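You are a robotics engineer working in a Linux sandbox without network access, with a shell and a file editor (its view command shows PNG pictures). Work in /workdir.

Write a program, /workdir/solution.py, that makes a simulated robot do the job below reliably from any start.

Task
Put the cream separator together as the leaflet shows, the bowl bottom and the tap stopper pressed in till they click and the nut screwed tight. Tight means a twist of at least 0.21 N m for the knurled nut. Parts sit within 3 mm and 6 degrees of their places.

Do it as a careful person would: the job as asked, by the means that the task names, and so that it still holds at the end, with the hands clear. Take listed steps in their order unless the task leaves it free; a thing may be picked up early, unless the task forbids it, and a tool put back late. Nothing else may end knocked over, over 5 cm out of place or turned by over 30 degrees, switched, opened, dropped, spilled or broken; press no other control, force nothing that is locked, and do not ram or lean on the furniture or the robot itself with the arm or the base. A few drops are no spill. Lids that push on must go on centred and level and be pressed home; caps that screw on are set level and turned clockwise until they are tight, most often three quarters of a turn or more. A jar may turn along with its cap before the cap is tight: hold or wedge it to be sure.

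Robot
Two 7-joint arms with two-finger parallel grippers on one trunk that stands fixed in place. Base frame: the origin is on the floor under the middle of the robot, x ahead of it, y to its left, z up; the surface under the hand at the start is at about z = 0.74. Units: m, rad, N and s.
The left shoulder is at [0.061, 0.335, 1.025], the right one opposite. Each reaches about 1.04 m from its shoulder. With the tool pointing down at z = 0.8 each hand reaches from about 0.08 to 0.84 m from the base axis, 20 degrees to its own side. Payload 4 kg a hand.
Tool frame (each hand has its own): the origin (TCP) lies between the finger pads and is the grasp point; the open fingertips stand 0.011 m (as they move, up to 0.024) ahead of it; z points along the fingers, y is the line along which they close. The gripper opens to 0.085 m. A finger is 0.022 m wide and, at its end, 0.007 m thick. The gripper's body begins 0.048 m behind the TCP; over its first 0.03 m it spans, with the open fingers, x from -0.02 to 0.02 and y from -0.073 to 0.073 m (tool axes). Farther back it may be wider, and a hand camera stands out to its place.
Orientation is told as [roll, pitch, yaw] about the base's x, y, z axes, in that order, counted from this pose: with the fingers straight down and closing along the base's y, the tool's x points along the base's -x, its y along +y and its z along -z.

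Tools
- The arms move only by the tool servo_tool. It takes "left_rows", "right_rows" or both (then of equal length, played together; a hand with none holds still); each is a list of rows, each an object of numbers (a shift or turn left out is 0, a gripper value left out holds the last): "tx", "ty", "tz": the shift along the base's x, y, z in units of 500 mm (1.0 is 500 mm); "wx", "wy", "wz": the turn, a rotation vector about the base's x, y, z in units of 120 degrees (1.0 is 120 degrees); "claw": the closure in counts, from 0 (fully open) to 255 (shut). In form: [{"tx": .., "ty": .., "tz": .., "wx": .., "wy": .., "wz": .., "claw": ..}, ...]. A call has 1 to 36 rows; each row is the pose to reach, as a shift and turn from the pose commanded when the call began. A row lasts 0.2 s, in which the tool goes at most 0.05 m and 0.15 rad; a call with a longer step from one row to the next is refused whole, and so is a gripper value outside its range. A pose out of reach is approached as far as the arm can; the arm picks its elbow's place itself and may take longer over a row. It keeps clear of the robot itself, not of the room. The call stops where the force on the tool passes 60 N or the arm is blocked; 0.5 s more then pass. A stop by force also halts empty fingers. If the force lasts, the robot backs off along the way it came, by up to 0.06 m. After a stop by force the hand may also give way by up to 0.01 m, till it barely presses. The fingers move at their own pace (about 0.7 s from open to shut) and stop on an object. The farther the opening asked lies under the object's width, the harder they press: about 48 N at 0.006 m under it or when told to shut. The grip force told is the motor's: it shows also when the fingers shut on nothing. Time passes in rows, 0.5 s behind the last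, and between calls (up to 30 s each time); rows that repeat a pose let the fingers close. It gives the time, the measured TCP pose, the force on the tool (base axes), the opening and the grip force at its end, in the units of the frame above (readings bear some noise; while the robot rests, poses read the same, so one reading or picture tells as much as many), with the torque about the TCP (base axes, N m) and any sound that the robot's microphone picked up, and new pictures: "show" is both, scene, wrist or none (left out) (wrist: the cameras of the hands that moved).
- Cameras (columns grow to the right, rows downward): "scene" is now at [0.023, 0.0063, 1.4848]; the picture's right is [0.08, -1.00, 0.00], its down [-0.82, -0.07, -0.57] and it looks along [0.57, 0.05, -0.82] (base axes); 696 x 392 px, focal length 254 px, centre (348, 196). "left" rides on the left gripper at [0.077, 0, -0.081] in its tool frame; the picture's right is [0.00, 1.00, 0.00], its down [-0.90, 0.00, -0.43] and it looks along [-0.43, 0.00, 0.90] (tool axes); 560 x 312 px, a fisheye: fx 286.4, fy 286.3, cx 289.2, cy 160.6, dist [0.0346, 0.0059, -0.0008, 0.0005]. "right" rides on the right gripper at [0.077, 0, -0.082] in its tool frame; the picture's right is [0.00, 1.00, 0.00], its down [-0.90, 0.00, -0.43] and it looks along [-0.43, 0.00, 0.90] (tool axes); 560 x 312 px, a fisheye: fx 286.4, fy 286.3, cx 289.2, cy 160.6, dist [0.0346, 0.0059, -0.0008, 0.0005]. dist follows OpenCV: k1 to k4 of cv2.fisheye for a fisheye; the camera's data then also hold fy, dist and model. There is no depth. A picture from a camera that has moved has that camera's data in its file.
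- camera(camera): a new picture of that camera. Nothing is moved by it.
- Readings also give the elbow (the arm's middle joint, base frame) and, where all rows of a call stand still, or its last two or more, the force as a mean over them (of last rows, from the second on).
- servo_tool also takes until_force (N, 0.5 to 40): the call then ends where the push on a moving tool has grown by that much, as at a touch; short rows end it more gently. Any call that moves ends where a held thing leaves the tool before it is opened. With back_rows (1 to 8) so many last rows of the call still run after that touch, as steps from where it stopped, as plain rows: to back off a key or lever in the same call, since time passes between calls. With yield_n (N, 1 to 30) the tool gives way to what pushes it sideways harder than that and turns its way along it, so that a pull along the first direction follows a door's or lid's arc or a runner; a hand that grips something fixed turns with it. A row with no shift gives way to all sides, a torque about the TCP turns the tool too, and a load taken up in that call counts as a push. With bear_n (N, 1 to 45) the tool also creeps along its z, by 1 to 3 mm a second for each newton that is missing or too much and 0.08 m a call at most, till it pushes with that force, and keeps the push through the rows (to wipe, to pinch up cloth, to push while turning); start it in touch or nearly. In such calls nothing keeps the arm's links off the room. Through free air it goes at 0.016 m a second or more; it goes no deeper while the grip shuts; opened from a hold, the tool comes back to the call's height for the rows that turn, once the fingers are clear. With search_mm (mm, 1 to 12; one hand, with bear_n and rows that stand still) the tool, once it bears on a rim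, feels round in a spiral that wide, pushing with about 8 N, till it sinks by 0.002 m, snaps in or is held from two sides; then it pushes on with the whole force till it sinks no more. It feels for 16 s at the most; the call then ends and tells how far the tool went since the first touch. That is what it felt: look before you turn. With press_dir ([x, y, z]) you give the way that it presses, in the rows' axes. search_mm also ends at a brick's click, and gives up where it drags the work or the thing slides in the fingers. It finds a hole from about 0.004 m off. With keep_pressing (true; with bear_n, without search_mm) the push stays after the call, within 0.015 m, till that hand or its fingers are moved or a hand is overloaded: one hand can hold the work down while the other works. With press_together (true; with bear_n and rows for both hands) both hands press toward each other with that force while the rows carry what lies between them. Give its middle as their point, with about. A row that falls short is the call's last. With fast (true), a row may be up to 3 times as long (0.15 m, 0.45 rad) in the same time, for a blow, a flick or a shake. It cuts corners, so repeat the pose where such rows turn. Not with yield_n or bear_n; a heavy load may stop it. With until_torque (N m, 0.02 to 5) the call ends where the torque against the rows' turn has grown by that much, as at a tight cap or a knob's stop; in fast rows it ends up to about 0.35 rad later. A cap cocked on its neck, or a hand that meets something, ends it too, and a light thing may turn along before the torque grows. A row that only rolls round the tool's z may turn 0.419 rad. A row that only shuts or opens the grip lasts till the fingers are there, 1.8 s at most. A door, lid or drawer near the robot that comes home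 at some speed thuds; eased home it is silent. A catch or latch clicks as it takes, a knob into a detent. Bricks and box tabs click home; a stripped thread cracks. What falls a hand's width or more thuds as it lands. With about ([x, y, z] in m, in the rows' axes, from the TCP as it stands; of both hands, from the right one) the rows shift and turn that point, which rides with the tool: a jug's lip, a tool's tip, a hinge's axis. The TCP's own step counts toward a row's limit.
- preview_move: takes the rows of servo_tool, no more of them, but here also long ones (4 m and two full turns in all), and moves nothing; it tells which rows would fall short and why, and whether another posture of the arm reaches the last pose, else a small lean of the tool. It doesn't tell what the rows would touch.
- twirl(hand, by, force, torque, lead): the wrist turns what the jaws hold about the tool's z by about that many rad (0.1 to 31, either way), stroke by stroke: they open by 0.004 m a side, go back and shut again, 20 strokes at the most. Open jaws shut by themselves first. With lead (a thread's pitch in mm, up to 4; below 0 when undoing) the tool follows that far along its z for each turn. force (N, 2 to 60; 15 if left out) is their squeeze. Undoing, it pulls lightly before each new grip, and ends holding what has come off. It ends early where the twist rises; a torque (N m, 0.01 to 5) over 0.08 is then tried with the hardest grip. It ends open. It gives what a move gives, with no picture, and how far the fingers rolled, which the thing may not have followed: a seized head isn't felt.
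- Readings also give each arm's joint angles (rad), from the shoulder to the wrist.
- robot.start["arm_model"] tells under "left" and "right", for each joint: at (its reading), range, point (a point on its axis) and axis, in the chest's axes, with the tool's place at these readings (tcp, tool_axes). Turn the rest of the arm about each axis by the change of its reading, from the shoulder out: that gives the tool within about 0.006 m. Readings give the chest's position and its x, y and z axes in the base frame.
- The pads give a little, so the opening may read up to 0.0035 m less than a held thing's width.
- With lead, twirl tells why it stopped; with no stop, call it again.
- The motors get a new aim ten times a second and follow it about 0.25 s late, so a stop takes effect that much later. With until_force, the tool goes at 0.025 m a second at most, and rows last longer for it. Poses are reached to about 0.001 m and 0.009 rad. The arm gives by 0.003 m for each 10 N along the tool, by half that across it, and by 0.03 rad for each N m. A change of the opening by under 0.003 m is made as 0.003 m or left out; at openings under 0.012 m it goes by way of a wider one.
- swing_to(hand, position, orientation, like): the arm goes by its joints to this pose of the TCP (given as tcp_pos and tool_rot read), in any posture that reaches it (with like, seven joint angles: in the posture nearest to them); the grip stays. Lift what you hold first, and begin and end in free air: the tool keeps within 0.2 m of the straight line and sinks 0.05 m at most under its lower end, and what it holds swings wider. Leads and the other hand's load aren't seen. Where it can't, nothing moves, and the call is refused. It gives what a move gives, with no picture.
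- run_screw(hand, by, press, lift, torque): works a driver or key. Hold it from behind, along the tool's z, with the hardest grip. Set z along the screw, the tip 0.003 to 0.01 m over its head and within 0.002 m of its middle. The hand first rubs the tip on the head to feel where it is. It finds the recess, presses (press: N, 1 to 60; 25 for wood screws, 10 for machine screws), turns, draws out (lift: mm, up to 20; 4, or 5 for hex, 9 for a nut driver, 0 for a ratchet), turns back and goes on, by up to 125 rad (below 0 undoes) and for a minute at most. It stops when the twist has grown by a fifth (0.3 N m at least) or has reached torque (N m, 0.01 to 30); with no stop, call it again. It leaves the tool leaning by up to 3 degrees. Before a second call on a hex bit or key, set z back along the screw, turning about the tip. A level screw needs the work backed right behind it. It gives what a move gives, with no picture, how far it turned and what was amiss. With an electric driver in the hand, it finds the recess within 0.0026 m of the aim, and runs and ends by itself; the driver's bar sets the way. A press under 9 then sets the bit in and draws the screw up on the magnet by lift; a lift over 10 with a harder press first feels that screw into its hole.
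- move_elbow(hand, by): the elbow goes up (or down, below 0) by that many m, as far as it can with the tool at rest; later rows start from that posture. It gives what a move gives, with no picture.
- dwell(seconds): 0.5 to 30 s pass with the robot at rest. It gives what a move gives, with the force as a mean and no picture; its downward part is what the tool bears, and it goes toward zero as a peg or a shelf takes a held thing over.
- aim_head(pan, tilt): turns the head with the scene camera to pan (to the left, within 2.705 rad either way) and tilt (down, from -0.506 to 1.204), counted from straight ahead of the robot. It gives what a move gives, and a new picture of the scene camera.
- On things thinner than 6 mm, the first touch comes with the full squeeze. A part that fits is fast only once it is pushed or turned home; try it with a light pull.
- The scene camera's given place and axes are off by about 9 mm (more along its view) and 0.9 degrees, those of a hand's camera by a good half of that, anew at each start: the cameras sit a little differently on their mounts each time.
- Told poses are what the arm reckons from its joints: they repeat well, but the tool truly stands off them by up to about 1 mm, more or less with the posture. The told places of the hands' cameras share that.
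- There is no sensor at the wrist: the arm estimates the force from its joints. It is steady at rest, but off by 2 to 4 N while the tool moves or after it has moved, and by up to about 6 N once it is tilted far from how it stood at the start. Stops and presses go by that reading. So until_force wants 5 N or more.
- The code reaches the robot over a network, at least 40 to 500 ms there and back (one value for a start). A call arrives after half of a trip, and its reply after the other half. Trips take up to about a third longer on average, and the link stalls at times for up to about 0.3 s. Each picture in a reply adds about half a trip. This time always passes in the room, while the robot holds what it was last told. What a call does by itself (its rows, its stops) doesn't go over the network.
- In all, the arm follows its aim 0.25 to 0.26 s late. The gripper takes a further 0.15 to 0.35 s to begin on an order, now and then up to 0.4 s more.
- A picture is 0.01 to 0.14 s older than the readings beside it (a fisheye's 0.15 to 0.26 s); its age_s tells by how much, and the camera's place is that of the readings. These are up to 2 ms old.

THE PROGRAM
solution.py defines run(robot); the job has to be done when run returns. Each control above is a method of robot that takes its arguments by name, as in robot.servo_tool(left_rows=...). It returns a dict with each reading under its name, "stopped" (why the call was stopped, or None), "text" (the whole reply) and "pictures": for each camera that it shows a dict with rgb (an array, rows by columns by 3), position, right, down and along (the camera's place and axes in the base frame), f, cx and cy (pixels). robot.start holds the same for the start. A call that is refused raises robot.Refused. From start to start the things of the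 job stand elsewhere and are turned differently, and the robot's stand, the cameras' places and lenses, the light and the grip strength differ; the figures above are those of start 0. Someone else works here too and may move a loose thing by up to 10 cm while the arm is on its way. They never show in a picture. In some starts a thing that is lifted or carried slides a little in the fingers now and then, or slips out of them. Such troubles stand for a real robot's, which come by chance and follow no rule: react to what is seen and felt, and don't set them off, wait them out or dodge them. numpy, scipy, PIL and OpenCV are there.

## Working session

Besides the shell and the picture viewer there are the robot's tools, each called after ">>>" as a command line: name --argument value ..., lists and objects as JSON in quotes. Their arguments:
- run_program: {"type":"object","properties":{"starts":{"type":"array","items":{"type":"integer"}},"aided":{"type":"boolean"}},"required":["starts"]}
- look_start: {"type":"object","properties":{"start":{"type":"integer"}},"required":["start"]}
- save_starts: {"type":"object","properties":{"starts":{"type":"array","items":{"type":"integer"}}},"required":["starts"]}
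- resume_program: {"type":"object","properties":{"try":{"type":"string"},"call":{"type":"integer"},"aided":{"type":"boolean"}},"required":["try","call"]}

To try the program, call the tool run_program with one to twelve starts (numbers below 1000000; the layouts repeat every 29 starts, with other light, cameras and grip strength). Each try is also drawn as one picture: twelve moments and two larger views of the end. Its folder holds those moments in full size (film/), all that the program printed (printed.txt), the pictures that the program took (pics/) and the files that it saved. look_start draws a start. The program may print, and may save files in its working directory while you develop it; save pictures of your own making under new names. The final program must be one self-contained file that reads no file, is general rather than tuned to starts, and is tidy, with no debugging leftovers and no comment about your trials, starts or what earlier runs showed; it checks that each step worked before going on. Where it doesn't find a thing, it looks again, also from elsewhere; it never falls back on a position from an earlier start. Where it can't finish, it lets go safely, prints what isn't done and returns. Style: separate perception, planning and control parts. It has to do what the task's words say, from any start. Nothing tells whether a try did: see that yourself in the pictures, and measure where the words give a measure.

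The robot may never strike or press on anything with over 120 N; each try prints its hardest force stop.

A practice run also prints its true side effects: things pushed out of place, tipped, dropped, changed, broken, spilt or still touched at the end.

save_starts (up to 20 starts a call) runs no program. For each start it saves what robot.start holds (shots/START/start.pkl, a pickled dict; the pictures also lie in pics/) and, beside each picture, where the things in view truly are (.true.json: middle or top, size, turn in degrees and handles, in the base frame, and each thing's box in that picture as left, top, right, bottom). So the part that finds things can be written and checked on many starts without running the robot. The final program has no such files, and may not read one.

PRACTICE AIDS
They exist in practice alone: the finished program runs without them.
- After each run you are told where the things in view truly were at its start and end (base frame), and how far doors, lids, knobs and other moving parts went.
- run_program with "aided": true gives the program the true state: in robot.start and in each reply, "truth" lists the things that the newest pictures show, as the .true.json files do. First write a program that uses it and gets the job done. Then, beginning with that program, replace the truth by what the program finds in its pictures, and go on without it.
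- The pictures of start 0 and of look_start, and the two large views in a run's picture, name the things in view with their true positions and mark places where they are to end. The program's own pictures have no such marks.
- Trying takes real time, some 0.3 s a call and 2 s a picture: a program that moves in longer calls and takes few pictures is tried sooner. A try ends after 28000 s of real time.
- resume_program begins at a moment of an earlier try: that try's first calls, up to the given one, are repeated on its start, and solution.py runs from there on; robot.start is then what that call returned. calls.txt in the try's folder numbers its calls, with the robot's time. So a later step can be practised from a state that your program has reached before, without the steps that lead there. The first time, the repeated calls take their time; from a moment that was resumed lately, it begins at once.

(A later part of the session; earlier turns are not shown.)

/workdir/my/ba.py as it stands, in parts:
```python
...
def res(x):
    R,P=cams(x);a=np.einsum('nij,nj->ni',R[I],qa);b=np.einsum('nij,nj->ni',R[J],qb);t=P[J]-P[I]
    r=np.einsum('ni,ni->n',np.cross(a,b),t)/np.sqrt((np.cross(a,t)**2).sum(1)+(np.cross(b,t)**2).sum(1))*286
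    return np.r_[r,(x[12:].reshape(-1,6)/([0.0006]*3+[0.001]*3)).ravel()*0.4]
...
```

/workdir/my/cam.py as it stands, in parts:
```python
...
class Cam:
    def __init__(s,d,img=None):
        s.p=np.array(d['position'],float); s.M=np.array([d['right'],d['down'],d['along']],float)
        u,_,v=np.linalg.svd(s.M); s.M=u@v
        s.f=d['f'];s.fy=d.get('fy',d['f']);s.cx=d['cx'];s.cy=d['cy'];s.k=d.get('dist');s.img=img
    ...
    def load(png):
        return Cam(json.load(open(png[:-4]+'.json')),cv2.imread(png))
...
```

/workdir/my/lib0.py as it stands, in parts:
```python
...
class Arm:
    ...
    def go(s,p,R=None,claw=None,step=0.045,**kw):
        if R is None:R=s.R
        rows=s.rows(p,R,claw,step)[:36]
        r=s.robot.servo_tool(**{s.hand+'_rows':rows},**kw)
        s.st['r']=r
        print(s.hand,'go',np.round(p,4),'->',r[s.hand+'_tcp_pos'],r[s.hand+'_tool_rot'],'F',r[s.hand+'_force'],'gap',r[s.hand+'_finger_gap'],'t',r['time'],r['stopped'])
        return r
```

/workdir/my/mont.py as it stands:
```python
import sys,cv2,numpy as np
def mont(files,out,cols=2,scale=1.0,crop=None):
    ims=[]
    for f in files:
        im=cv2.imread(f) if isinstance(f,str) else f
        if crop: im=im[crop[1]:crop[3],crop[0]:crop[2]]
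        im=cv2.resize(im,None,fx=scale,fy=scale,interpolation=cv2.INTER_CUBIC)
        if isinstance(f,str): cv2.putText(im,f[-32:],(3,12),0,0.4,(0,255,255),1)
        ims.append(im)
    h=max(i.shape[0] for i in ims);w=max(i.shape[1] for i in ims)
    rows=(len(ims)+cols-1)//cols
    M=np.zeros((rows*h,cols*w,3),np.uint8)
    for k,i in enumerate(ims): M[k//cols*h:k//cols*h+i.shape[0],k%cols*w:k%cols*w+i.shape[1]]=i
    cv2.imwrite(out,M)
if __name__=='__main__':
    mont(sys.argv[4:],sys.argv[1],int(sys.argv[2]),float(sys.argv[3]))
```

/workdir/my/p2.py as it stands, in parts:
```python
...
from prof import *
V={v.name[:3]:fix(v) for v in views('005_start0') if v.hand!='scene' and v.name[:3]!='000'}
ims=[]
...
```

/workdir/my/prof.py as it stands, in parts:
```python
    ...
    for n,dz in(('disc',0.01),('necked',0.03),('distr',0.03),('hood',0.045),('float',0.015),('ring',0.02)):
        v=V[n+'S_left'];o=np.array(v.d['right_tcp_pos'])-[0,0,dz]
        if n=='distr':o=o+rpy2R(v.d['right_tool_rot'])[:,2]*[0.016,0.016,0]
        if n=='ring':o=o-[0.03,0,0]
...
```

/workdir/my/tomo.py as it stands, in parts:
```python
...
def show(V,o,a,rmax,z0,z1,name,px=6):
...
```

View /workdir/my/a.png

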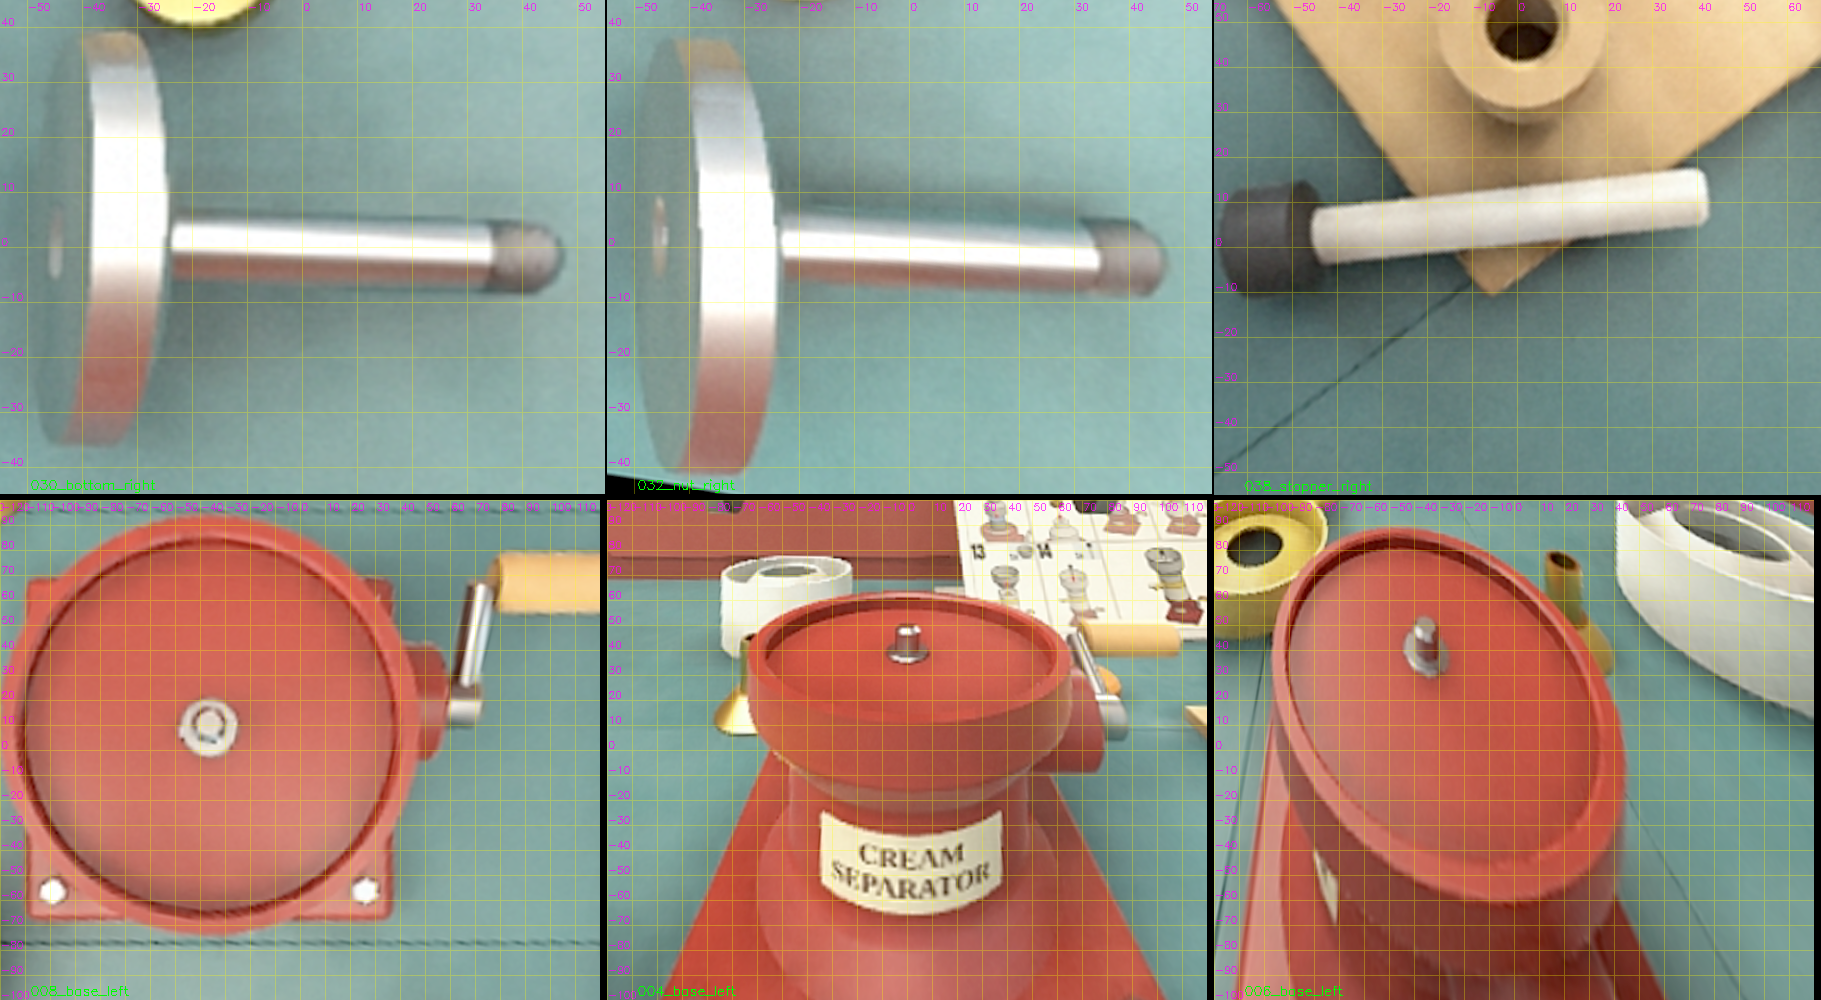

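```bash
mkdir -p /workdir/src; cd /workdir; cat > src/a_geometry.py <<'E'
"""Assembles a hand-cranked cream separator with a two-armed robot.

The file has five parts: geometry and shapes, perception, planning, control, and the job itself.
Lengths are in metres unless a table says millimetres.
"""
import itertools
from dataclasses import dataclass, field

import cv2
import numpy as np
from scipy.spatial.transform import Rotation

MM = 0.001
DEG = np.pi / 180
UP = np.array([0.0, 0.0, 1.0])
HANDS = ("left", "right")


# ======================================================================================
# Geometry
# ======================================================================================

def unit(v):
    v = np.asarray(v, float)
    return v / (np.linalg.norm(v, axis=-1, keepdims=True) + 1e-12)


def turn(rotvec):
    return Rotation.from_rotvec(rotvec).as_matrix()


def rotvec_of(matrix):
    return Rotation.from_matrix(matrix).as_rotvec()


def turn_z(angle):
    c, s = np.cos(angle), np.sin(angle)
    return np.array([[c, -s, 0.0], [s, c, 0.0], [0.0, 0.0, 1.0]])


def turn_y(angle):
    c, s = np.cos(angle), np.sin(angle)
    return np.array([[c, 0.0, s], [0.0, 1.0, 0.0], [-s, 0.0, c]])


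def angle_between(a, b):
    return float(np.arctan2(np.linalg.norm(np.cross(a, b)), np.dot(a, b)))


def swing(a, b):
    """Rotation vector of the shortest turn from direction a to direction b."""
    return unit(np.cross(a, b)) * angle_between(a, b)


def wrap(angle):
    return (angle + np.pi) % (2 * np.pi) - np.pi


def heading(v):
    return float(np.arctan2(v[1], v[0]))


def level(angle):
    return np.array([np.cos(angle), np.sin(angle), 0.0])


class Pose:
    """A rigid placement: rotation R (its columns are the axes) and origin p."""

    __slots__ = ("R", "p")

    def __init__(self, p=(0.0, 0.0, 0.0), R=None):
        self.p = np.array(p, float)
        self.R = np.eye(3) if R is None else np.asarray(R, float)

    def __matmul__(self, other):
        return Pose(self.p + self.R @ other.p, self.R @ other.R)

    def inverse(self):
        return Pose(-self.R.T @ self.p, self.R.T)

    def place(self, points):
        return np.asarray(points, float) @ self.R.T + self.p

    def local(self, points):
        return (np.asarray(points, float) - self.p) @ self.R

    def shifted(self, shift):
        return Pose(self.p + shift, self.R)

    def raised(self, height):
        return self.shifted(height * UP)

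    def turned(self, rotation, about):
        return Pose(about + rotation @ (self.p - about), rotation @ self.R)

    @property
    def axis(self):
        return self.R[:, 2]

    @property
    def tilt(self):
        return angle_between(self.axis, UP)

    @property
    def yaw(self):
        return heading(self.R[:, 0])


class Lathe:
    """A solid of revolution about z.

    The outline runs counter-clockwise in the (r, z) plane, in millimetres. A third number at
    a corner tells how well that crease shows in a picture when it is not part of the contour.
    """

    def __init__(self, colour, outline, frame=None):
        table = np.array([(*corner, 0.0)[:3] for corner in outline], float)
        self.colour = colour
        self.frame = frame or Pose()
        self.start = table[:, :2] * MM
        self.crease = table[:, 2]
        self.step = np.roll(self.start, -1, axis=0) - self.start
        self.length = np.linalg.norm(self.step, axis=1)
        self.normal = np.c_[self.step[:, 1], -self.step[:, 0]] / self.length[:, None]
        self.real = (self.start[:, 0] > 0) | (self.step[:, 0] != 0)

    def distance(self, points):
        """Signed distance from points in the shape's frame to the solid."""
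        q = self.frame.local(points)
        dr = np.hypot(q[..., 0], q[..., 1])[..., None] + 1e-9 - self.start[:, 0]
        dz = q[..., 2:] - self.start[:, 1]
        sr, sz = self.step.T
        along = np.clip((dr * sr + dz * sz) / self.length ** 2, 0, 1)
        gap = np.hypot(dr - along * sr, dz - along * sz)[..., self.real].min(-1)
        crossed = ((dz < 0) != (dz < sz)) & (dr < sr * dz / np.where(sz == 0, 1, sz))
        return np.where(crossed.sum(-1) % 2 == 1, -gap, gap)

    def hides(self, points, eye):
        """Which of the points the solid hides from the eye."""
        p = self.frame.local(points)
        d = self.frame.local(eye) - p
        span = np.linalg.norm(d, axis=1, keepdims=True)
        d /= span
        r0, z0 = self.start[self.real].T
        sr, sz = self.step[self.real].T
        sz = np.where(sz == 0, 2e-5, sz)
        r_at, r_rate = r0 + sr / sz * (p[:, 2:] - z0), sr / sz * d[:, 2:]
        a = (d[:, :2] ** 2).sum(1, keepdims=True) - r_rate ** 2 + 1e-15
        b = (p[:, :2] * d[:, :2]).sum(1, keepdims=True) - r_at * r_rate
        c = (p[:, :2] ** 2).sum(1, keepdims=True) - r_at ** 2
        square = b * b - a * c
        root = np.sqrt(np.maximum(square, 0))
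        hidden = np.zeros(len(p), bool)
        for s in ((-b - root) / a, (-b + root) / a):
            share = (p[:, 2:] + s * d[:, 2:] - z0) / sz
            hidden |= ((square > 0) & (s > MM) & (s < span) & (share >= 0) & (share <= 1)).any(1)
        return hidden

    def edges(self, eye, spacing):
        """Points, tangents and weights along the creases and contours that face the eye."""
        e = self.frame.local(eye)
        corner = np.nonzero(self.start[:, 0] > 0)[0]
        count = np.clip(2 * np.pi * self.start[corner, 0] / spacing, 10, 72).astype(int)
        i = np.repeat(corner, count)
        angle = np.concatenate([(np.arange(n) + 0.37 * k) * 2 * np.pi / n for k, n in enumerate(count)])
        cos, sin = np.cos(angle), np.sin(angle)
        r, z = self.start[i].T
        sight = np.c_[e[0] * cos + e[1] * sin - r, e[2] - z]
        after, before = (sight * self.normal[i]).sum(1) > 0, (sight * self.normal[i - 1]).sum(1) > 0
        weight = np.where(after != before, 1.0, self.crease[i] * after)
        out = unit(self.normal[i] + self.normal[i - 1])
        rows = [np.c_[r * cos, r * sin, z, -sin, cos, 0 * z, out[:, 0] * cos, out[:, 0] * sin, out[:, 1],
                      weight][weight > 0]]
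        for k in np.nonzero((self.normal[:, 0] > 0.05) & (self.length > 3 * MM))[0]:
            (r0, z0), (nr, nz), (tr, tz) = self.start[k], self.normal[k], self.step[k] / self.length[k]
            cosine = (nr * r0 - nz * (e[2] - z0)) / (nr * np.hypot(e[0], e[1]) + 1e-12)
            if abs(cosine) < 0.98:
                n = int(np.clip(self.length[k] / spacing, 1, 24))
                r, z = (self.start[k] + self.step[k] * (np.arange(n)[:, None] + 0.5) / n).T
                for side in (-1, 1):
                    c, s, _ = level(heading(e) + side * np.arccos(cosine))
                    rest = np.tile([tr * c, tr * s, tz, nr * c, nr * s, nz, 1.0], (n, 1))
                    rows.append(np.c_[r * c, r * s, z, rest])
        rows = np.vstack(rows)
        R = self.frame.R
        return self.frame.place(rows[:, :3]), rows[:, 3:6] @ R.T, rows[:, 6:9] @ R.T, rows[:, 9]

    def surface(self, spacing):
        """Points spread over the surface, with their normals."""
        rows = []
        for k in np.nonzero(self.real)[0]:
            rings = max(1, round(self.length[k] / spacing))
            for j in range(rings):
                r, z = self.start[k] + self.step[k] * (j + 0.5) / rings
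                n = max(3, round(2 * np.pi * r / spacing * min(1.0, self.length[k] / spacing)))
                angle = (np.arange(n) + 0.37 * (j + k)) * 2 * np.pi / n
                cos, sin, (nr, nz) = np.cos(angle), np.sin(angle), self.normal[k]
                rows.append(np.c_[r * cos, r * sin, np.full(n, z), nr * cos, nr * sin, np.full(n, nz)])
        rows = np.vstack(rows)
        return self.frame.place(rows[:, :3]), rows[:, 3:] @ self.frame.R.T

    def corners(self, spacing):
        """Points around every circle of the outline."""
        rings = []
        for r, z in self.start:
            angle = np.linspace(0, 2 * np.pi, max(8, round(2 * np.pi * r / spacing)), endpoint=False)
            rings.append(np.c_[r * np.cos(angle), r * np.sin(angle), np.full(len(angle), z)])
        return self.frame.place(np.vstack(rings))


class Box:
    """A box between two opposite corners, given in millimetres."""

    def __init__(self, colour, low, high, frame=None, crease=0.0):
        low, high = np.array(low) * MM, np.array(high) * MM
        self.colour, self.crease = colour, crease
        self.half = np.abs(high - low) / 2
        self.frame = (frame or Pose()) @ Pose((low + high) / 2)

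    def distance(self, points):
        q = np.abs(self.frame.local(points)) - self.half
        return np.linalg.norm(np.maximum(q, 0), axis=-1) + np.minimum(q.max(-1), 0)

    def hides(self, points, eye):
        p = self.frame.local(points)
        d = self.frame.local(eye) - p + 1e-12
        a, b = (-self.half - p) / d, (self.half - p) / d
        enter, leave = np.minimum(a, b).max(1), np.maximum(a, b).min(1)
        return (enter < leave) & (leave * np.linalg.norm(d, axis=1) > MM) & (enter < 1)

    def edges(self, eye, spacing):
        e, axes, rows = self.frame.local(eye), np.eye(3), [np.zeros((0, 10))]
        for k, si, sj in itertools.product(range(3), (-1, 1), (-1, 1)):
            i, j = (k + 1) % 3, (k + 2) % 3
            facing = int(si * e[i] > self.half[i]) + int(sj * e[j] > self.half[j])
            weight = (0.0, 1.0, self.crease)[facing]
            if weight:
                n = int(np.clip(2 * self.half[k] / spacing, 1, 40))
                out = si * axes[i] + sj * axes[j]
                points = (out + axes[k] * ((2 * np.arange(n)[:, None] + 1) / n - 1)) * self.half
                rows.append(np.c_[points, np.tile([*axes[k], *unit(out), weight], (n, 1))])
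        rows = np.vstack(rows)
        R = self.frame.R
        return self.frame.place(rows[:, :3]), rows[:, 3:6] @ R.T, rows[:, 6:9] @ R.T, rows[:, 9]

    def surface(self, spacing):
        counts = np.maximum(1, np.round(2 * self.half / spacing)).astype(int)
        ticks = [(2 * np.arange(n) + 1) / n - 1 for n in counts]
        points, normals = [], []
        for k, side in itertools.product(range(3), (-1, 1)):
            grid = np.array(list(itertools.product(*[[side] if i == k else ticks[i] for i in range(3)])))
            points.append(grid * self.half)
            normals.append(np.tile(side * np.eye(3)[k], (len(grid), 1)))
        return self.frame.place(np.vstack(points)), np.vstack(normals) @ self.frame.R.T

    def corners(self, spacing):
        """Points along the twelve edges."""
        ticks = [np.linspace(-1, 1, max(2, int(np.ceil(2 * h / spacing)) + 1)) for h in self.half]
        grid = np.array(list(itertools.product(*ticks)))
        return self.frame.place(grid[(np.abs(grid) == 1).sum(1) >= 2] * self.half)


class Shape:
    """The union of solids. Those in `plain` take up room but are not matched in pictures."""

    def __init__(self, solids, plain=(), symmetric=True):
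        self.seen, self.solids, self.symmetric = list(solids), [*solids, *plain], symmetric
        self.hull = np.vstack([s.corners(12 * MM) for s in self.solids])
        self.centre = (self.hull.min(0) + self.hull.max(0)) / 2
        self.radius = np.linalg.norm(self.hull - self.centre, axis=1).max()
        self.height = self.hull[:, 2].max()
        self.spacing = float(np.clip(self.radius / 12, 2 * MM, 12 * MM))
        skins = [s.surface(1.5 * self.spacing) for s in self.seen]
        self.skin = np.vstack([points for points, _ in skins])
        self.skin_normal = np.vstack([normals for _, normals in skins])
        self.skin_colour = np.concatenate([[s.colour] * len(points) for s, (points, _) in zip(self.seen, skins)])

    def distance(self, points):
        return np.min([s.distance(points) for s in self.solids], axis=0)

    def hides(self, points, eye):
        return np.any([s.hides(points, eye) for s in self.solids], axis=0)

    def edges(self, eye, spacing=None):
        """Visible edge points with their tangents, outward directions and weights."""
        parts = zip(*(s.edges(eye, spacing or self.spacing) for s in self.seen))
        points, tangents, out, weight = (np.concatenate(part) for part in parts)
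        keep = ~self.hides(points + 0.2 * MM * out, eye)
        return points[keep], tangents[keep], out[keep], weight[keep]

    def visible_skin(self, eye, most=120):
        facing = np.nonzero((unit(eye - self.skin) * self.skin_normal).sum(1) > 0.3)[0]
        facing = facing[::len(facing) // most + 1]
        facing = facing[~self.hides(self.skin[facing] + 0.3 * MM * self.skin_normal[facing], eye)]
        return self.skin[facing], self.skin_colour[facing]


@dataclass(eq=False)
class Thing:
    """A shape at a place."""

    name: str
    shape: Shape
    pose: Pose
    score: float = 0.0

    @property
    def centre(self):
        return self.pose.place(self.shape.centre)

    def at(self, pose):
        return Thing(self.name, self.shape, pose)

    def distance(self, points):
        return self.shape.distance(self.pose.local(points))

    def hides(self, points, eye):
        to_centre, rays = self.centre - eye, unit(points - eye)
        near = np.linalg.norm(np.cross(rays, to_centre), axis=1) < self.shape.radius
        hidden = np.zeros(len(points), bool)
        if near.any():
            hidden[near] = self.shape.hides(self.pose.local(points[near]), self.pose.local(eye))
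        return hidden
E
cat > src/b_shapes.py <<'E'


# ======================================================================================
# Shapes of the parts, the fixtures and the gripper (millimetres)
# ======================================================================================

TEAL, WOOD, RED, ORANGE, YELLOW, BRASS, BLUE, WHITE, STEEL, BLACK = range(10)


def rod(colour, radius, start, end):
    start, end = np.array(start, float), np.array(end, float)
    length = np.linalg.norm(end - start)
    return Lathe(colour, [(0, 0), (radius, 0), (radius, length), (0, length)],
                 Pose(start * MM, turn(swing(UP, end - start))))


SHAPES = {
    "bowl bottom": Shape([
        Lathe(STEEL, [(0, 11), (5.3, 11), (5.3, 1.5), (6.8, 0, .5), (37, 0, .6), (37, 11, .6), (29.5, 11),
                      (29.5, 14, .3), (6.3, 14), (6.3, 88), (4.8, 90), (0, 90)])]),
    "rubber ring": Shape([Lathe(RED, [(30, 0), (36, 0), (36, 5), (30, 5)])]),
    "milk distributor": Shape([
        Lathe(BRASS, [(7.3, 2), (9.3, 0), (27, 0), (27, 1.5), (13.5, 16, .3), (10.25, 16), (10.25, 50, .6),
                      (7.3, 50, .8)])]),
    "cone disc": Shape([
        Lathe(STEEL, [(11, 14), (13, 13.6), (26.6, 0), (28, 1.4), (13.5, 16.4, .8), (11, 16.4, .8)])]),
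    "necked disc": Shape([
        Lathe(BLUE, [(11, 14), (13, 13.6), (26.6, 0), (28, 1.4), (14.3, 15.5), (14.3, 28.3, .3),
                     (11, 28.3, .6)])]),
    "bowl hood": Shape([
        Lathe(STEEL, [(7, 58), (16, 57), (16, 48), (32, 33), (32, 0, .5), (36, 0, .5), (36, 35, .6), (19, 50, .4),
                      (19, 62, .8), (7, 62, 1)])]),
    "knurled nut": Shape([Lathe(BRASS, [(6.6, 0, 1), (16, 0, .6), (16, 13, .6), (6.6, 13, 1)])]),
    "skim milk spout": Shape([
        Lathe(WHITE, [(28, 63), (51, 36), (51, 0), (54, 0), (54, 6), (58.5, 6), (58.5, 68, .3), (55.5, 68, .4),
                      (55.5, 36), (28, 66, .3)]),
        rod(WHITE, 7.5, (57, 0, 46), (126.5, 0, 36))], symmetric=False),
    "cream spout": Shape([
        Lathe(YELLOW, [(22.4, 17), (51, 8), (51, 0), (54, 0), (54, 6), (58.5, 6), (58.5, 36, .3), (55.5, 36, .4),
                       (55.5, 10), (22.4, 20, .3)]),
        rod(YELLOW, 7.5, (57, 0, 20), (116.5, 0, 12))], symmetric=False),
    "float chamber": Shape([
        Lathe(STEEL, [(3.9, 7), (51, 7), (51, 0), (54, 0), (54, 6), (58.5, 6), (58.5, 40, .5), (55.5, 40, .6),
                      (55.5, 27, .4), (28.5, 14, .4), (27, 10, .3), (3.9, 10, 1)])]),
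    "milk float": Shape([
        Lathe(ORANGE, [(0, 0), (22, 0), (25, 3), (25, 13), (22, 15.5, .2), (6.5, 15.5), (6.5, 25, .3), (0, 25)])]),
    "milk tank": Shape([
        Lathe(STEEL, [(0, 4), (51, 4), (51, 0), (54, 0), (54, 6), (58.5, 6), (86, 36, .4), (88, 92, .6),
                      (86, 92, .6), (83.5, 37, .4), (54.5, 9, .4), (0, 9)]),
        Lathe(BRASS, [(6.5, 9), (13, 9, .6), (13, 25, .5), (8.5, 25, .5), (6.5, 23)])]),
    "tap stopper": Shape([
        Lathe(WHITE, [(0, 0), (4.6, 0), (6, 2), (6, 88), (0, 88)]),
        Lathe(BLACK, [(0, 88), (11, 88), (11, 104), (0, 104)])]),
    "base": Shape([
        Lathe(RED, [(0, 10), (60, 10), (45, 30), (45, 65), (61, 78), (61, 96, .3), (55, 96, .6), (55, 88, .2),
                    (0, 88)]),
        Box(RED, (-72.5, -67.5, 0), (72.5, 67.5, 10))],
        plain=[rod(RED, 18, (40, 0, 58), (76, 0, 58)), rod(STEEL, 7, (76, 0, 58), (89, 0, 58)),
               rod(STEEL, 5, (83, 0, 58), (83, 48, 78)), rod(WOOD, 10, (88, 48, 78), (135, 48, 78)),
               rod(STEEL, 5, (0, 0, 88), (0, 0, 100))], symmetric=False),
}

PAD_LENGTH = 38 * MM
MAX_GAP = 85 * MM


def fingertip(gap):
    """How far the fingertips stand ahead of the TCP at an opening; they swing on 56.7 mm links."""
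    return np.sqrt(56.7 ** 2 - (37 - (MAX_GAP - gap) / MM / 2) ** 2) * MM - 32.3 * MM


def finger_pads(gap):
    half, tip = gap / 2 / MM, fingertip(gap) / MM
    return [Box(BLACK, (-11, side * half, tip - PAD_LENGTH / MM), (11, side * (half + 7), tip), crease=0.7)
            for side in (-1, 1)]


def finger_links(gap):
    """The backs of the fingers and the links that carry them."""
    half, tip = gap / 2 / MM, fingertip(gap) / MM
    solids = []
    for side in (-1, 1):
        solids.append(Box(BLACK, (-9.5, side * (half + 6), tip - 40), (9.5, side * (half + 14), tip - 6)))
        for width, start, end in ((19.5, (half + 7, tip - 45), (12.7, -81)),
                                  (15, (half + 7, tip - 43), (half + 26, tip - 50)),
                                  (15, (half + 26, tip - 50), (63 + half / 14, tip - 97))):
            start, end = (np.array([0, side * y, z]) for y, z in (start, end))
            frame = Pose(start * MM, turn(swing(UP, end - start)))
            solids.append(Box(BLACK, (-width, -6, -5), (width, 6, np.linalg.norm(end - start) + 5), frame))
    return solids


HAND_BODY = [
    Box(BLACK, (-16, -26, -100), (16, 26, -48)),
    Box(BLACK, (-20, -42, -100), (20, 42, -66)),
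    rod(BLACK, 39, (0, 0, -150), (0, 0, -98)),
    Box(BLACK, (-56, -19, -124), (-27, 19, -81)),
    Box(BLACK, (63, -16, -118), (101, 16, -81)),
    Box(WHITE, (35, -46, -165), (86, 46, -123)),
    rod(WHITE, 48, (0, 0, -350), (0, 0, -150)),
]
E
cat > src/c_camera.py <<'E'


# ======================================================================================
# Perception: pictures, and fitting shapes to the edges in them
# ======================================================================================

class View:
    """One picture of a hand camera, with the tool's pose and the camera's mount on the tool."""

    def __init__(self, picture, tool, mount, gap):
        self.rgb = np.ascontiguousarray(picture["rgb"]).astype(np.float32)
        self.focal = np.array([picture["f"], picture.get("fy", picture["f"])])
        self.middle = np.array([picture["cx"], picture["cy"]])
        self.distortion = np.array(picture["dist"], float)
        self.size = np.array(self.rgb.shape[1::-1])
        self.tool, self.mount, self.gap = tool, mount, gap
        self.cache = {}

    @property
    def camera(self):
        return self.tool @ self.mount

    def _bend(self, angle):
        k, square = self.distortion, angle * angle
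        return 1 + square * (k[0] + square * (k[1] + square * (k[2] + square * k[3])))

    def project(self, points):
        q = self.camera.local(points)
        off_axis = np.hypot(q[..., 0], q[..., 1]) + 1e-12
        angle = np.minimum(np.arctan2(off_axis, q[..., 2]), 1.6)
        return self.middle + self.focal * q[..., :2] * (angle * self._bend(angle) / off_axis)[..., None]

    def slopes(self, points):
        """Pixels of the points, and how they change with each world coordinate (n x 2 x 3)."""
        pixels = self.project(points[:, None] + 1e-5 * np.vstack([np.zeros(3), np.eye(3)]))
        return pixels[:, 0], (pixels[:, 1:] - pixels[:, :1]).transpose(0, 2, 1) / 1e-5

    def rays(self, pixels):
        q = (np.asarray(pixels, float) - self.middle) / self.focal
        bent = np.linalg.norm(q, axis=-1, keepdims=True) + 1e-12
        angle = bent
        for _ in range(6):
            angle = bent / self._bend(angle)
        return np.concatenate([q / bent * np.sin(angle), np.cos(angle)], -1) @ self.camera.R.T

    def at_height(self, pixels, height):
        eye, rays = self.camera.p, self.rays(pixels)
        return eye + rays * ((height - eye[2]) / np.minimum(rays[..., 2:], -1e-3))

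    @property
    def open_mask(self):
        """Pixels that the hand's own fingers do not cover."""
        if "open" not in self.cache:
            mask = np.ones(self.size[::-1], np.uint8)
            for solid in finger_pads(self.gap) + finger_links(self.gap):
                outline = cv2.convexHull(self.project(self.tool.place(solid.corners(0.02))).astype(np.float32))
                cv2.fillConvexPoly(mask, np.round(outline).astype(np.int32), 0)
            self.cache["open"] = cv2.erode(mask, np.ones((7, 7), np.uint8), borderValue=0) > 0
        return self.cache["open"]

    def index(self, pixels):
        """Row and column of the nearest pixels; what lies outside goes to the border."""
        column, row = np.moveaxis(np.clip(np.round(pixels), 0, self.size - 1).astype(np.intp), -1, 0)
        return row, column

    def shows(self, pixels):
        return self.open_mask[self.index(pixels)]

    def sample(self, pixels):
        pixels = pixels.astype(np.float32)
        return cv2.remap(self.rgb, pixels[..., 0], pixels[..., 1], cv2.INTER_LINEAR, borderMode=cv2.BORDER_REPLICATE)


@dataclass
class Matches:
    """Edge points of a shape, each with the way to the picture's nearest edge."""

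    points: np.ndarray
    slope: np.ndarray
    miss: np.ndarray
    strength: np.ndarray
    weight: np.ndarray

    def rows(self, about):
        """How the miss shrinks with a shift and a turn of the shape."""
        return np.c_[self.slope, np.cross(self.points - about, self.slope)]

    def trust(self, reach):
        return self.weight * self.strength / (1 + (self.miss / max(0.6, reach / 3)) ** 2)


def match_edges(view, thing, reach, others=(), behind_fingers=True):
    """Looks across each visible edge of the thing, up to `reach` pixels, for an edge in the picture."""
    eye = view.camera.p
    points, tangents, _, weight = thing.shape.edges(thing.pose.local(eye))
    points, tangents = thing.pose.place(points), tangents @ thing.pose.R.T
    pixels, slopes = view.slopes(points)
    keep = view.shows(pixels) if behind_fingers else np.all((pixels > 3) & (pixels < view.size - 4), axis=1)
    for other in others:
        keep &= ~other.hides(points, eye)
    if not keep.any():
        return Matches(np.zeros((0, 3)), np.zeros((0, 3)), *np.zeros((3, 0)))
    points, pixels, slopes, weight = points[keep], pixels[keep], slopes[keep], weight[keep]
    along = np.einsum("nij,nj->ni", slopes, tangents[keep])
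    stretch = np.linalg.norm(along, axis=1)
    weight = weight * np.clip(stretch * thing.shape.spacing / 3, 0, 1)
    along = unit(along)
    across = np.c_[along[:, 1], -along[:, 0]]
    offsets = np.arange(-reach - 1, reach + 1.01, 0.5)
    line = pixels[:, None] + offsets[:, None] * across[:, None]
    profile = sum(view.sample(line + k * along[:, None]) for k in (-1.2, 0, 1.2)) / 3
    brightness = profile.mean((1, 2))[:, None]
    contrast = np.linalg.norm(profile[:, 2:] - profile[:, :-2], axis=2) * np.sqrt(130 / (brightness + 30))
    left, middle, right = contrast[:, :-2], contrast[:, 1:-1], contrast[:, 2:]
    offsets = offsets[2:-2]
    strength = middle ** 2 / (middle ** 2 + 14 ** 2)
    merit = (middle >= left) * (middle > right) * strength * middle ** 0.3 * np.exp(-(offsets / reach) ** 2)
    row, best = np.arange(len(points)), merit.argmax(1)
    left, middle, right = left[row, best], middle[row, best], right[row, best]
    miss = offsets[best] + 0.25 * np.clip((right - left) / (2 * middle - left - right + 1e-6), -1, 1)
    return Matches(points, np.einsum("ni,nij->nj", across, slopes), miss,
                   strength[row, best] * (merit[row, best] > 0), weight)


def stiffness(shift, twist, axes=np.eye(3)):
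    """Information matrix of a pose that is known to these deviations along and about the axes."""
    matrix = np.zeros((6, 6))
    for block, deviation in ((slice(0, 3), shift), (slice(3, 6), twist)):
        matrix[block, block] = axes @ np.diag(np.broadcast_to(deviation, 3) ** -2.0) @ axes.T
    return matrix


def nudged(pose, step, about):
    return pose.turned(turn(step[3:]), about).shifted(step[:3])


def offset_of(pose, reference, point):
    """The shift (of a point of the shape) and the turn that lead from the reference to the pose."""
    return np.r_[pose.place(point) - reference.place(point), rotvec_of(pose.R @ reference.R.T)]


EDGE_NOISE = 1.5


def fit(thing, views, prior, reaches=(6, 4, 3, 2, 2), others=(), anchor=None):
    """Moves the thing so that its edges lie on those in the views, held back by the prior."""
    anchor, centre = anchor or thing.pose, thing.shape.centre
    thing = thing.at(thing.pose)
    for reach in reaches:
        about = thing.centre
        matrix, vector = prior.copy(), -prior @ offset_of(thing.pose, anchor, centre)
        for view in views:
            matches = match_edges(view, thing, reach, others)
            rows, trust = matches.rows(about), matches.trust(reach) / EDGE_NOISE ** 2
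            matrix += rows.T @ (rows * trust[:, None])
            vector += rows.T @ (trust * matches.miss)
        thing.pose = nudged(thing.pose, np.linalg.solve(matrix, vector), about)
    return thing


def edge_support(thing, views, others=()):
    """The share of the thing's visible edges that the views bear out, and how many were visible."""
    found = total = 0.0
    for view in views:
        matches = match_edges(view, thing, 2.5, others)
        found += (matches.weight * matches.strength * np.exp(-(matches.miss / 1.5) ** 2)).sum()
        total += matches.weight.sum()
    return found / (total + 5), total


def calibrate(mount, views, things, priors, finger_views):
    """Adjusts a camera's mount, in place, along with the things that its views show.

    The fingers tie the camera to the tool; things seen from several sides do the rest.
    """
    anchors, told = [thing.pose for thing in things], Pose(mount.p, mount.R)
    blocks = [slice(6 * k, 6 * k + 6) for k in range(1 + len(things) + len(views))]
    wobble = np.zeros((len(views), 6))
    for reach in (16, 12, 9, 6, 4, 3, 2, 2, 2):
        matrix, vector = np.zeros((blocks[-1].stop,) * 2), np.zeros(blocks[-1].stop)

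        def hold(block, information, offset):
            matrix[block, block] += information
            vector[block] -= information @ offset

        def mount_rows(view, matches):
            return -matches.rows(view.camera.p) @ np.kron(np.eye(2), view.tool.R)

        def add(rows, matches, scale=1.0):
            trust = scale * matches.trust(reach) / EDGE_NOISE ** 2
            matrix[:] += rows.T @ (rows * trust[:, None])
            vector[:] += rows.T @ (trust * matches.miss)

        hold(blocks[0], stiffness(5 * MM, 0.01), offset_of(mount, told, np.zeros(3)))
        for block, thing, prior, anchor in zip(blocks[1:], things, priors, anchors):
            hold(block, prior, offset_of(thing.pose, anchor, thing.shape.centre))
        for view in finger_views:
            fingers = Thing("fingers", Shape(finger_pads(view.gap), plain=finger_links(view.gap)), view.tool)
            fingers.shape.spacing = 1.5 * MM
            matches = match_edges(view, fingers, reach, behind_fingers=False)
            rows = np.zeros((len(matches.miss), len(vector)))
            rows[:, blocks[0]] = mount_rows(view, matches)
            add(rows, matches, FINGER_WEIGHT / len(finger_views))
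        for k, view in enumerate(views):
            own = blocks[1 + len(things) + k]
            hold(own, stiffness(0.3 * MM, 0.001), wobble[k])
            told_tool, view.tool = view.tool, nudged(view.tool, wobble[k], view.tool.p)
            for block, thing in zip(blocks[1:], things):
                matches = match_edges(view, thing, reach, [t for t in things if t is not thing])
                rows = np.zeros((len(matches.miss), len(vector)))
                rows[:, blocks[0]] = mount_rows(view, matches)
                rows[:, block] = matches.rows(thing.centre)
                rows[:, own] = -matches.rows(view.tool.p)
                add(rows, matches)
            view.tool = told_tool
        step = np.linalg.solve(matrix, vector).reshape(-1, 6)
        moved = nudged(mount, step[0], mount.p)
        mount.p, mount.R = moved.p, moved.R
        for thing, change in zip(things, step[1:]):
            thing.pose = nudged(thing.pose, change, thing.centre)
        wobble += step[1 + len(things):]
        for view in (*views, *finger_views):
            view.cache.pop("open", None)
    return wobble


FINGER_WEIGHT = 1.0
E
cat > build.sh <<'E'
#!/bin/sh
cd /workdir; cat src/*.py > my/sol.py
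E
chmod +x build.sh; ./build.sh
cat > my/dv.py <<'E'
import sys,pickle,glob,time;sys.path.insert(0,'/workdir/my')
import sol;from sol import *
from mont import mont
np.set_printoptions(precision=3,suppress=True,linewidth=170)
R0=np.diag([-1.,1.,-1.])
def rpy2R(r): return Rotation.from_euler('xyz',r).as_matrix()@R0
def nominal():
    a=np.array([-0.4305,0,0.9026]);a/=np.linalg.norm(a);r=np.array([0,1.,0]);return Pose([0.0768,0,-0.0815],np.c_[r,np.cross(a,r),a])
def oldviews(run,mounts,src='tcp'):
    out=[]
    for f in sorted(glob.glob(f'/workdir/runs/{run}/v_*.pkl')):
        d=pickle.load(open(f,'rb'));h=d['cam']
        if h=='scene':continue
        p=d['pic'];tool=Pose(d[h+'_tcp_pos'],rpy2R(d[h+'_tool_rot']))
        if src!='tcp':
            M=np.c_[p['right'],p['down'],p['along']];u,_,w=np.linalg.svd(M);t2=Pose(p['position'],u@w)@nominal().inverse()
            tool=t2 if src=='cam' else Pose(tool.p,t2.R)
        v=View(p,tool,mounts[h],d[h+'_finger_gap']);v.hand=h;v.name=f.split('/')[-1][2:-4];v.d=d;out.append(v)
    return out
def draw(v,things,scale=2,crop=None,others=(),text=None,size=None):
    im=np.clip(v.rgb[...,::-1],0,255).astype(np.uint8)
    x0=y0=0
    if crop is not None:
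        c=v.project(crop[0]);r=int(np.clip(crop[1]/np.linalg.norm(crop[0]-v.camera.p)*286,15,156))
        x0=int(np.clip(c[0]-r,0,560-2*r));y0=int(np.clip(c[1]-r,0,312-2*r));im=im[y0:y0+2*r,x0:x0+2*r]
        scale=(size or 400)/(2*r)
    im=cv2.resize(im,None,fx=scale,fy=scale,interpolation=cv2.INTER_CUBIC)
    for t in things:
        P,_,_,w=t.shape.edges(t.pose.local(v.camera.p));P=t.pose.place(P)
        for u,k in zip(v.project(P),w):
            q=((u-[x0,y0]+0.5)*scale-0.5)
            cv2.circle(im,(int(round(q[0])),int(round(q[1]))),1 if scale>1.5 else 0,(0,255,0) if k==1 else (255,0,255),-1)
    cv2.putText(im,text or getattr(v,'name',''),(3,12),0,0.45,(0,255,255),1)
    return im
E
cat > my/t1.py <<'E'
from dv import *
for src in('tcp','cam'):
  for fw in (1e-6,1,1000):
    sol.FINGER_WEIGHT=fw
    mounts={h:nominal() for h in HANDS};V=oldviews('005_start0',mounts,src)
    for h in HANDS:
        vs=[v for v in V if v.hand==h and 'base' in v.name]
        T=[Thing('base',SHAPES['base'],Pose([0.575,0,0.74],turn_z(-np.pi/2))),Thing('cream',SHAPES['cream spout'],Pose([0.4791,0.1465,0.74],turn_z(52*DEG)))]
        t=time.time()
        w=calibrate(mounts[h],vs,T,[stiffness([.02,.02,.005],[.002,.002,.1])]*2,vs[:2])
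        print(src,fw,h,offset_of(mounts[h],nominal(),np.zeros(3))*1000,[t.pose.p*1000 for t in T],round(T[0].pose.yaw/DEG,2),w.std(0)*1000,'%.2f'%edge_support(T[0],vs)[0])
    if fw==1 and src=='tcp':
        ims=[draw(v,T+[Thing('f',Shape(finger_pads(v.gap),plain=finger_links(v.gap)),v.tool)],1.7) for v in (V[3],V[5],V[7],vs[-1])];mont(ims,'my/a.png',2)
E
cd /workdir; time python3 my/t1.py
```

```text
tcp 1e-06 left [  0.368   3.403   1.77  -16.714   2.478  -4.812] [array([574.227,   0.237, 741.705]), array([475.856, 146.473, 740.402])] -91.02 [0.144 0.135 0.077 0.307 0.258 0.258] 0.57
tcp 1e-06 right [-0.753  0.816 10.289 -4.462  1.85   1.38 ] [array([575.511,   0.092, 738.6  ]), array([477.644, 146.594, 738.785])] -90.54 [0.117 0.092 0.063 0.234 0.235 0.122] 0.54
tcp 1 left [  1.955  -0.185   0.91  -28.237  -2.477  -0.359] [array([574.288,  -0.897, 741.502]), array([476.824, 147.732, 740.86 ])] -91.23 [0.093 0.132 0.093 0.302 0.173 0.272] 0.46
tcp 1 right [ 0.056  0.859  8.958 -3.857 -0.609 -0.797] [array([575.367,   0.046, 739.808]), array([477.069, 146.49 , 739.888])] -90.53 [0.166 0.079 0.088 0.251 0.313 0.135] 0.54
tcp 1000 left [  -8.142  -19.933  -10.164 -115.383  129.22  -125.832] [array([565.819,  -1.502, 727.041]), array([442.592, 151.349, 717.181])] -93.16 [0.323 0.248 0.207 0.733 0.798 0.238] 0.20
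tcp 1000 right [ -2.13   -7.638   4.242 -19.581  24.044 -69.752] [array([575.038,   0.482, 735.942]), array([467.426, 144.896, 729.374])] -86.0 [0.37  0.577 0.216 1.408 0.75  0.399] 0.30
cam 1e-06 left [  0.328   3.045   1.803 -17.185   2.206  -6.503] [array([574.443,   0.012, 741.579]), array([476.046, 146.092, 740.237])] -90.87 [0.124 0.115 0.084 0.276 0.202 0.195] 0.56
cam 1e-06 right [-0.856  1.197 10.136 -3.857  2.104  3.858] [array([575.756,  -0.604, 738.475]), array([478.45 , 146.303, 737.721])] -90.95 [0.087 0.076 0.076 0.217 0.181 0.061] 0.58
cam 1 left [  2.116  -0.427   0.834 -28.371  -3.349  -1.492] [array([574.492,  -0.982, 741.206]), array([477.019, 147.369, 740.818])] -91.2 [0.072 0.119 0.084 0.279 0.128 0.244] 0.44
cam 1 right [ 0.024  1.091  8.977 -3.603 -0.546  1.289] [array([575.647,  -0.677, 739.543]), array([477.843, 146.186, 738.636])] -90.82 [0.119 0.111 0.086 0.235 0.222 0.113] 0.58
cam 1000 left [  -8.173  -19.995  -10.196 -115.385  129.362 -126.425] [array([565.801,  -1.58 , 727.18 ]), array([442.644, 150.981, 716.973])] -93.49 [0.324 0.251 0.211 0.742 0.807 0.246] 0.20
cam 1000 right [ -2.234  -7.59    4.143 -19.741  25.82  -69.232] [array([574.567,  -0.111, 735.725]), array([467.737, 144.87 , 727.477])] -86.1 [0.351 0.565 0.201 1.414 0.724 0.383] 0.34
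real	0m7.540s
user	0m7.190s
sys	0m0.414s
```

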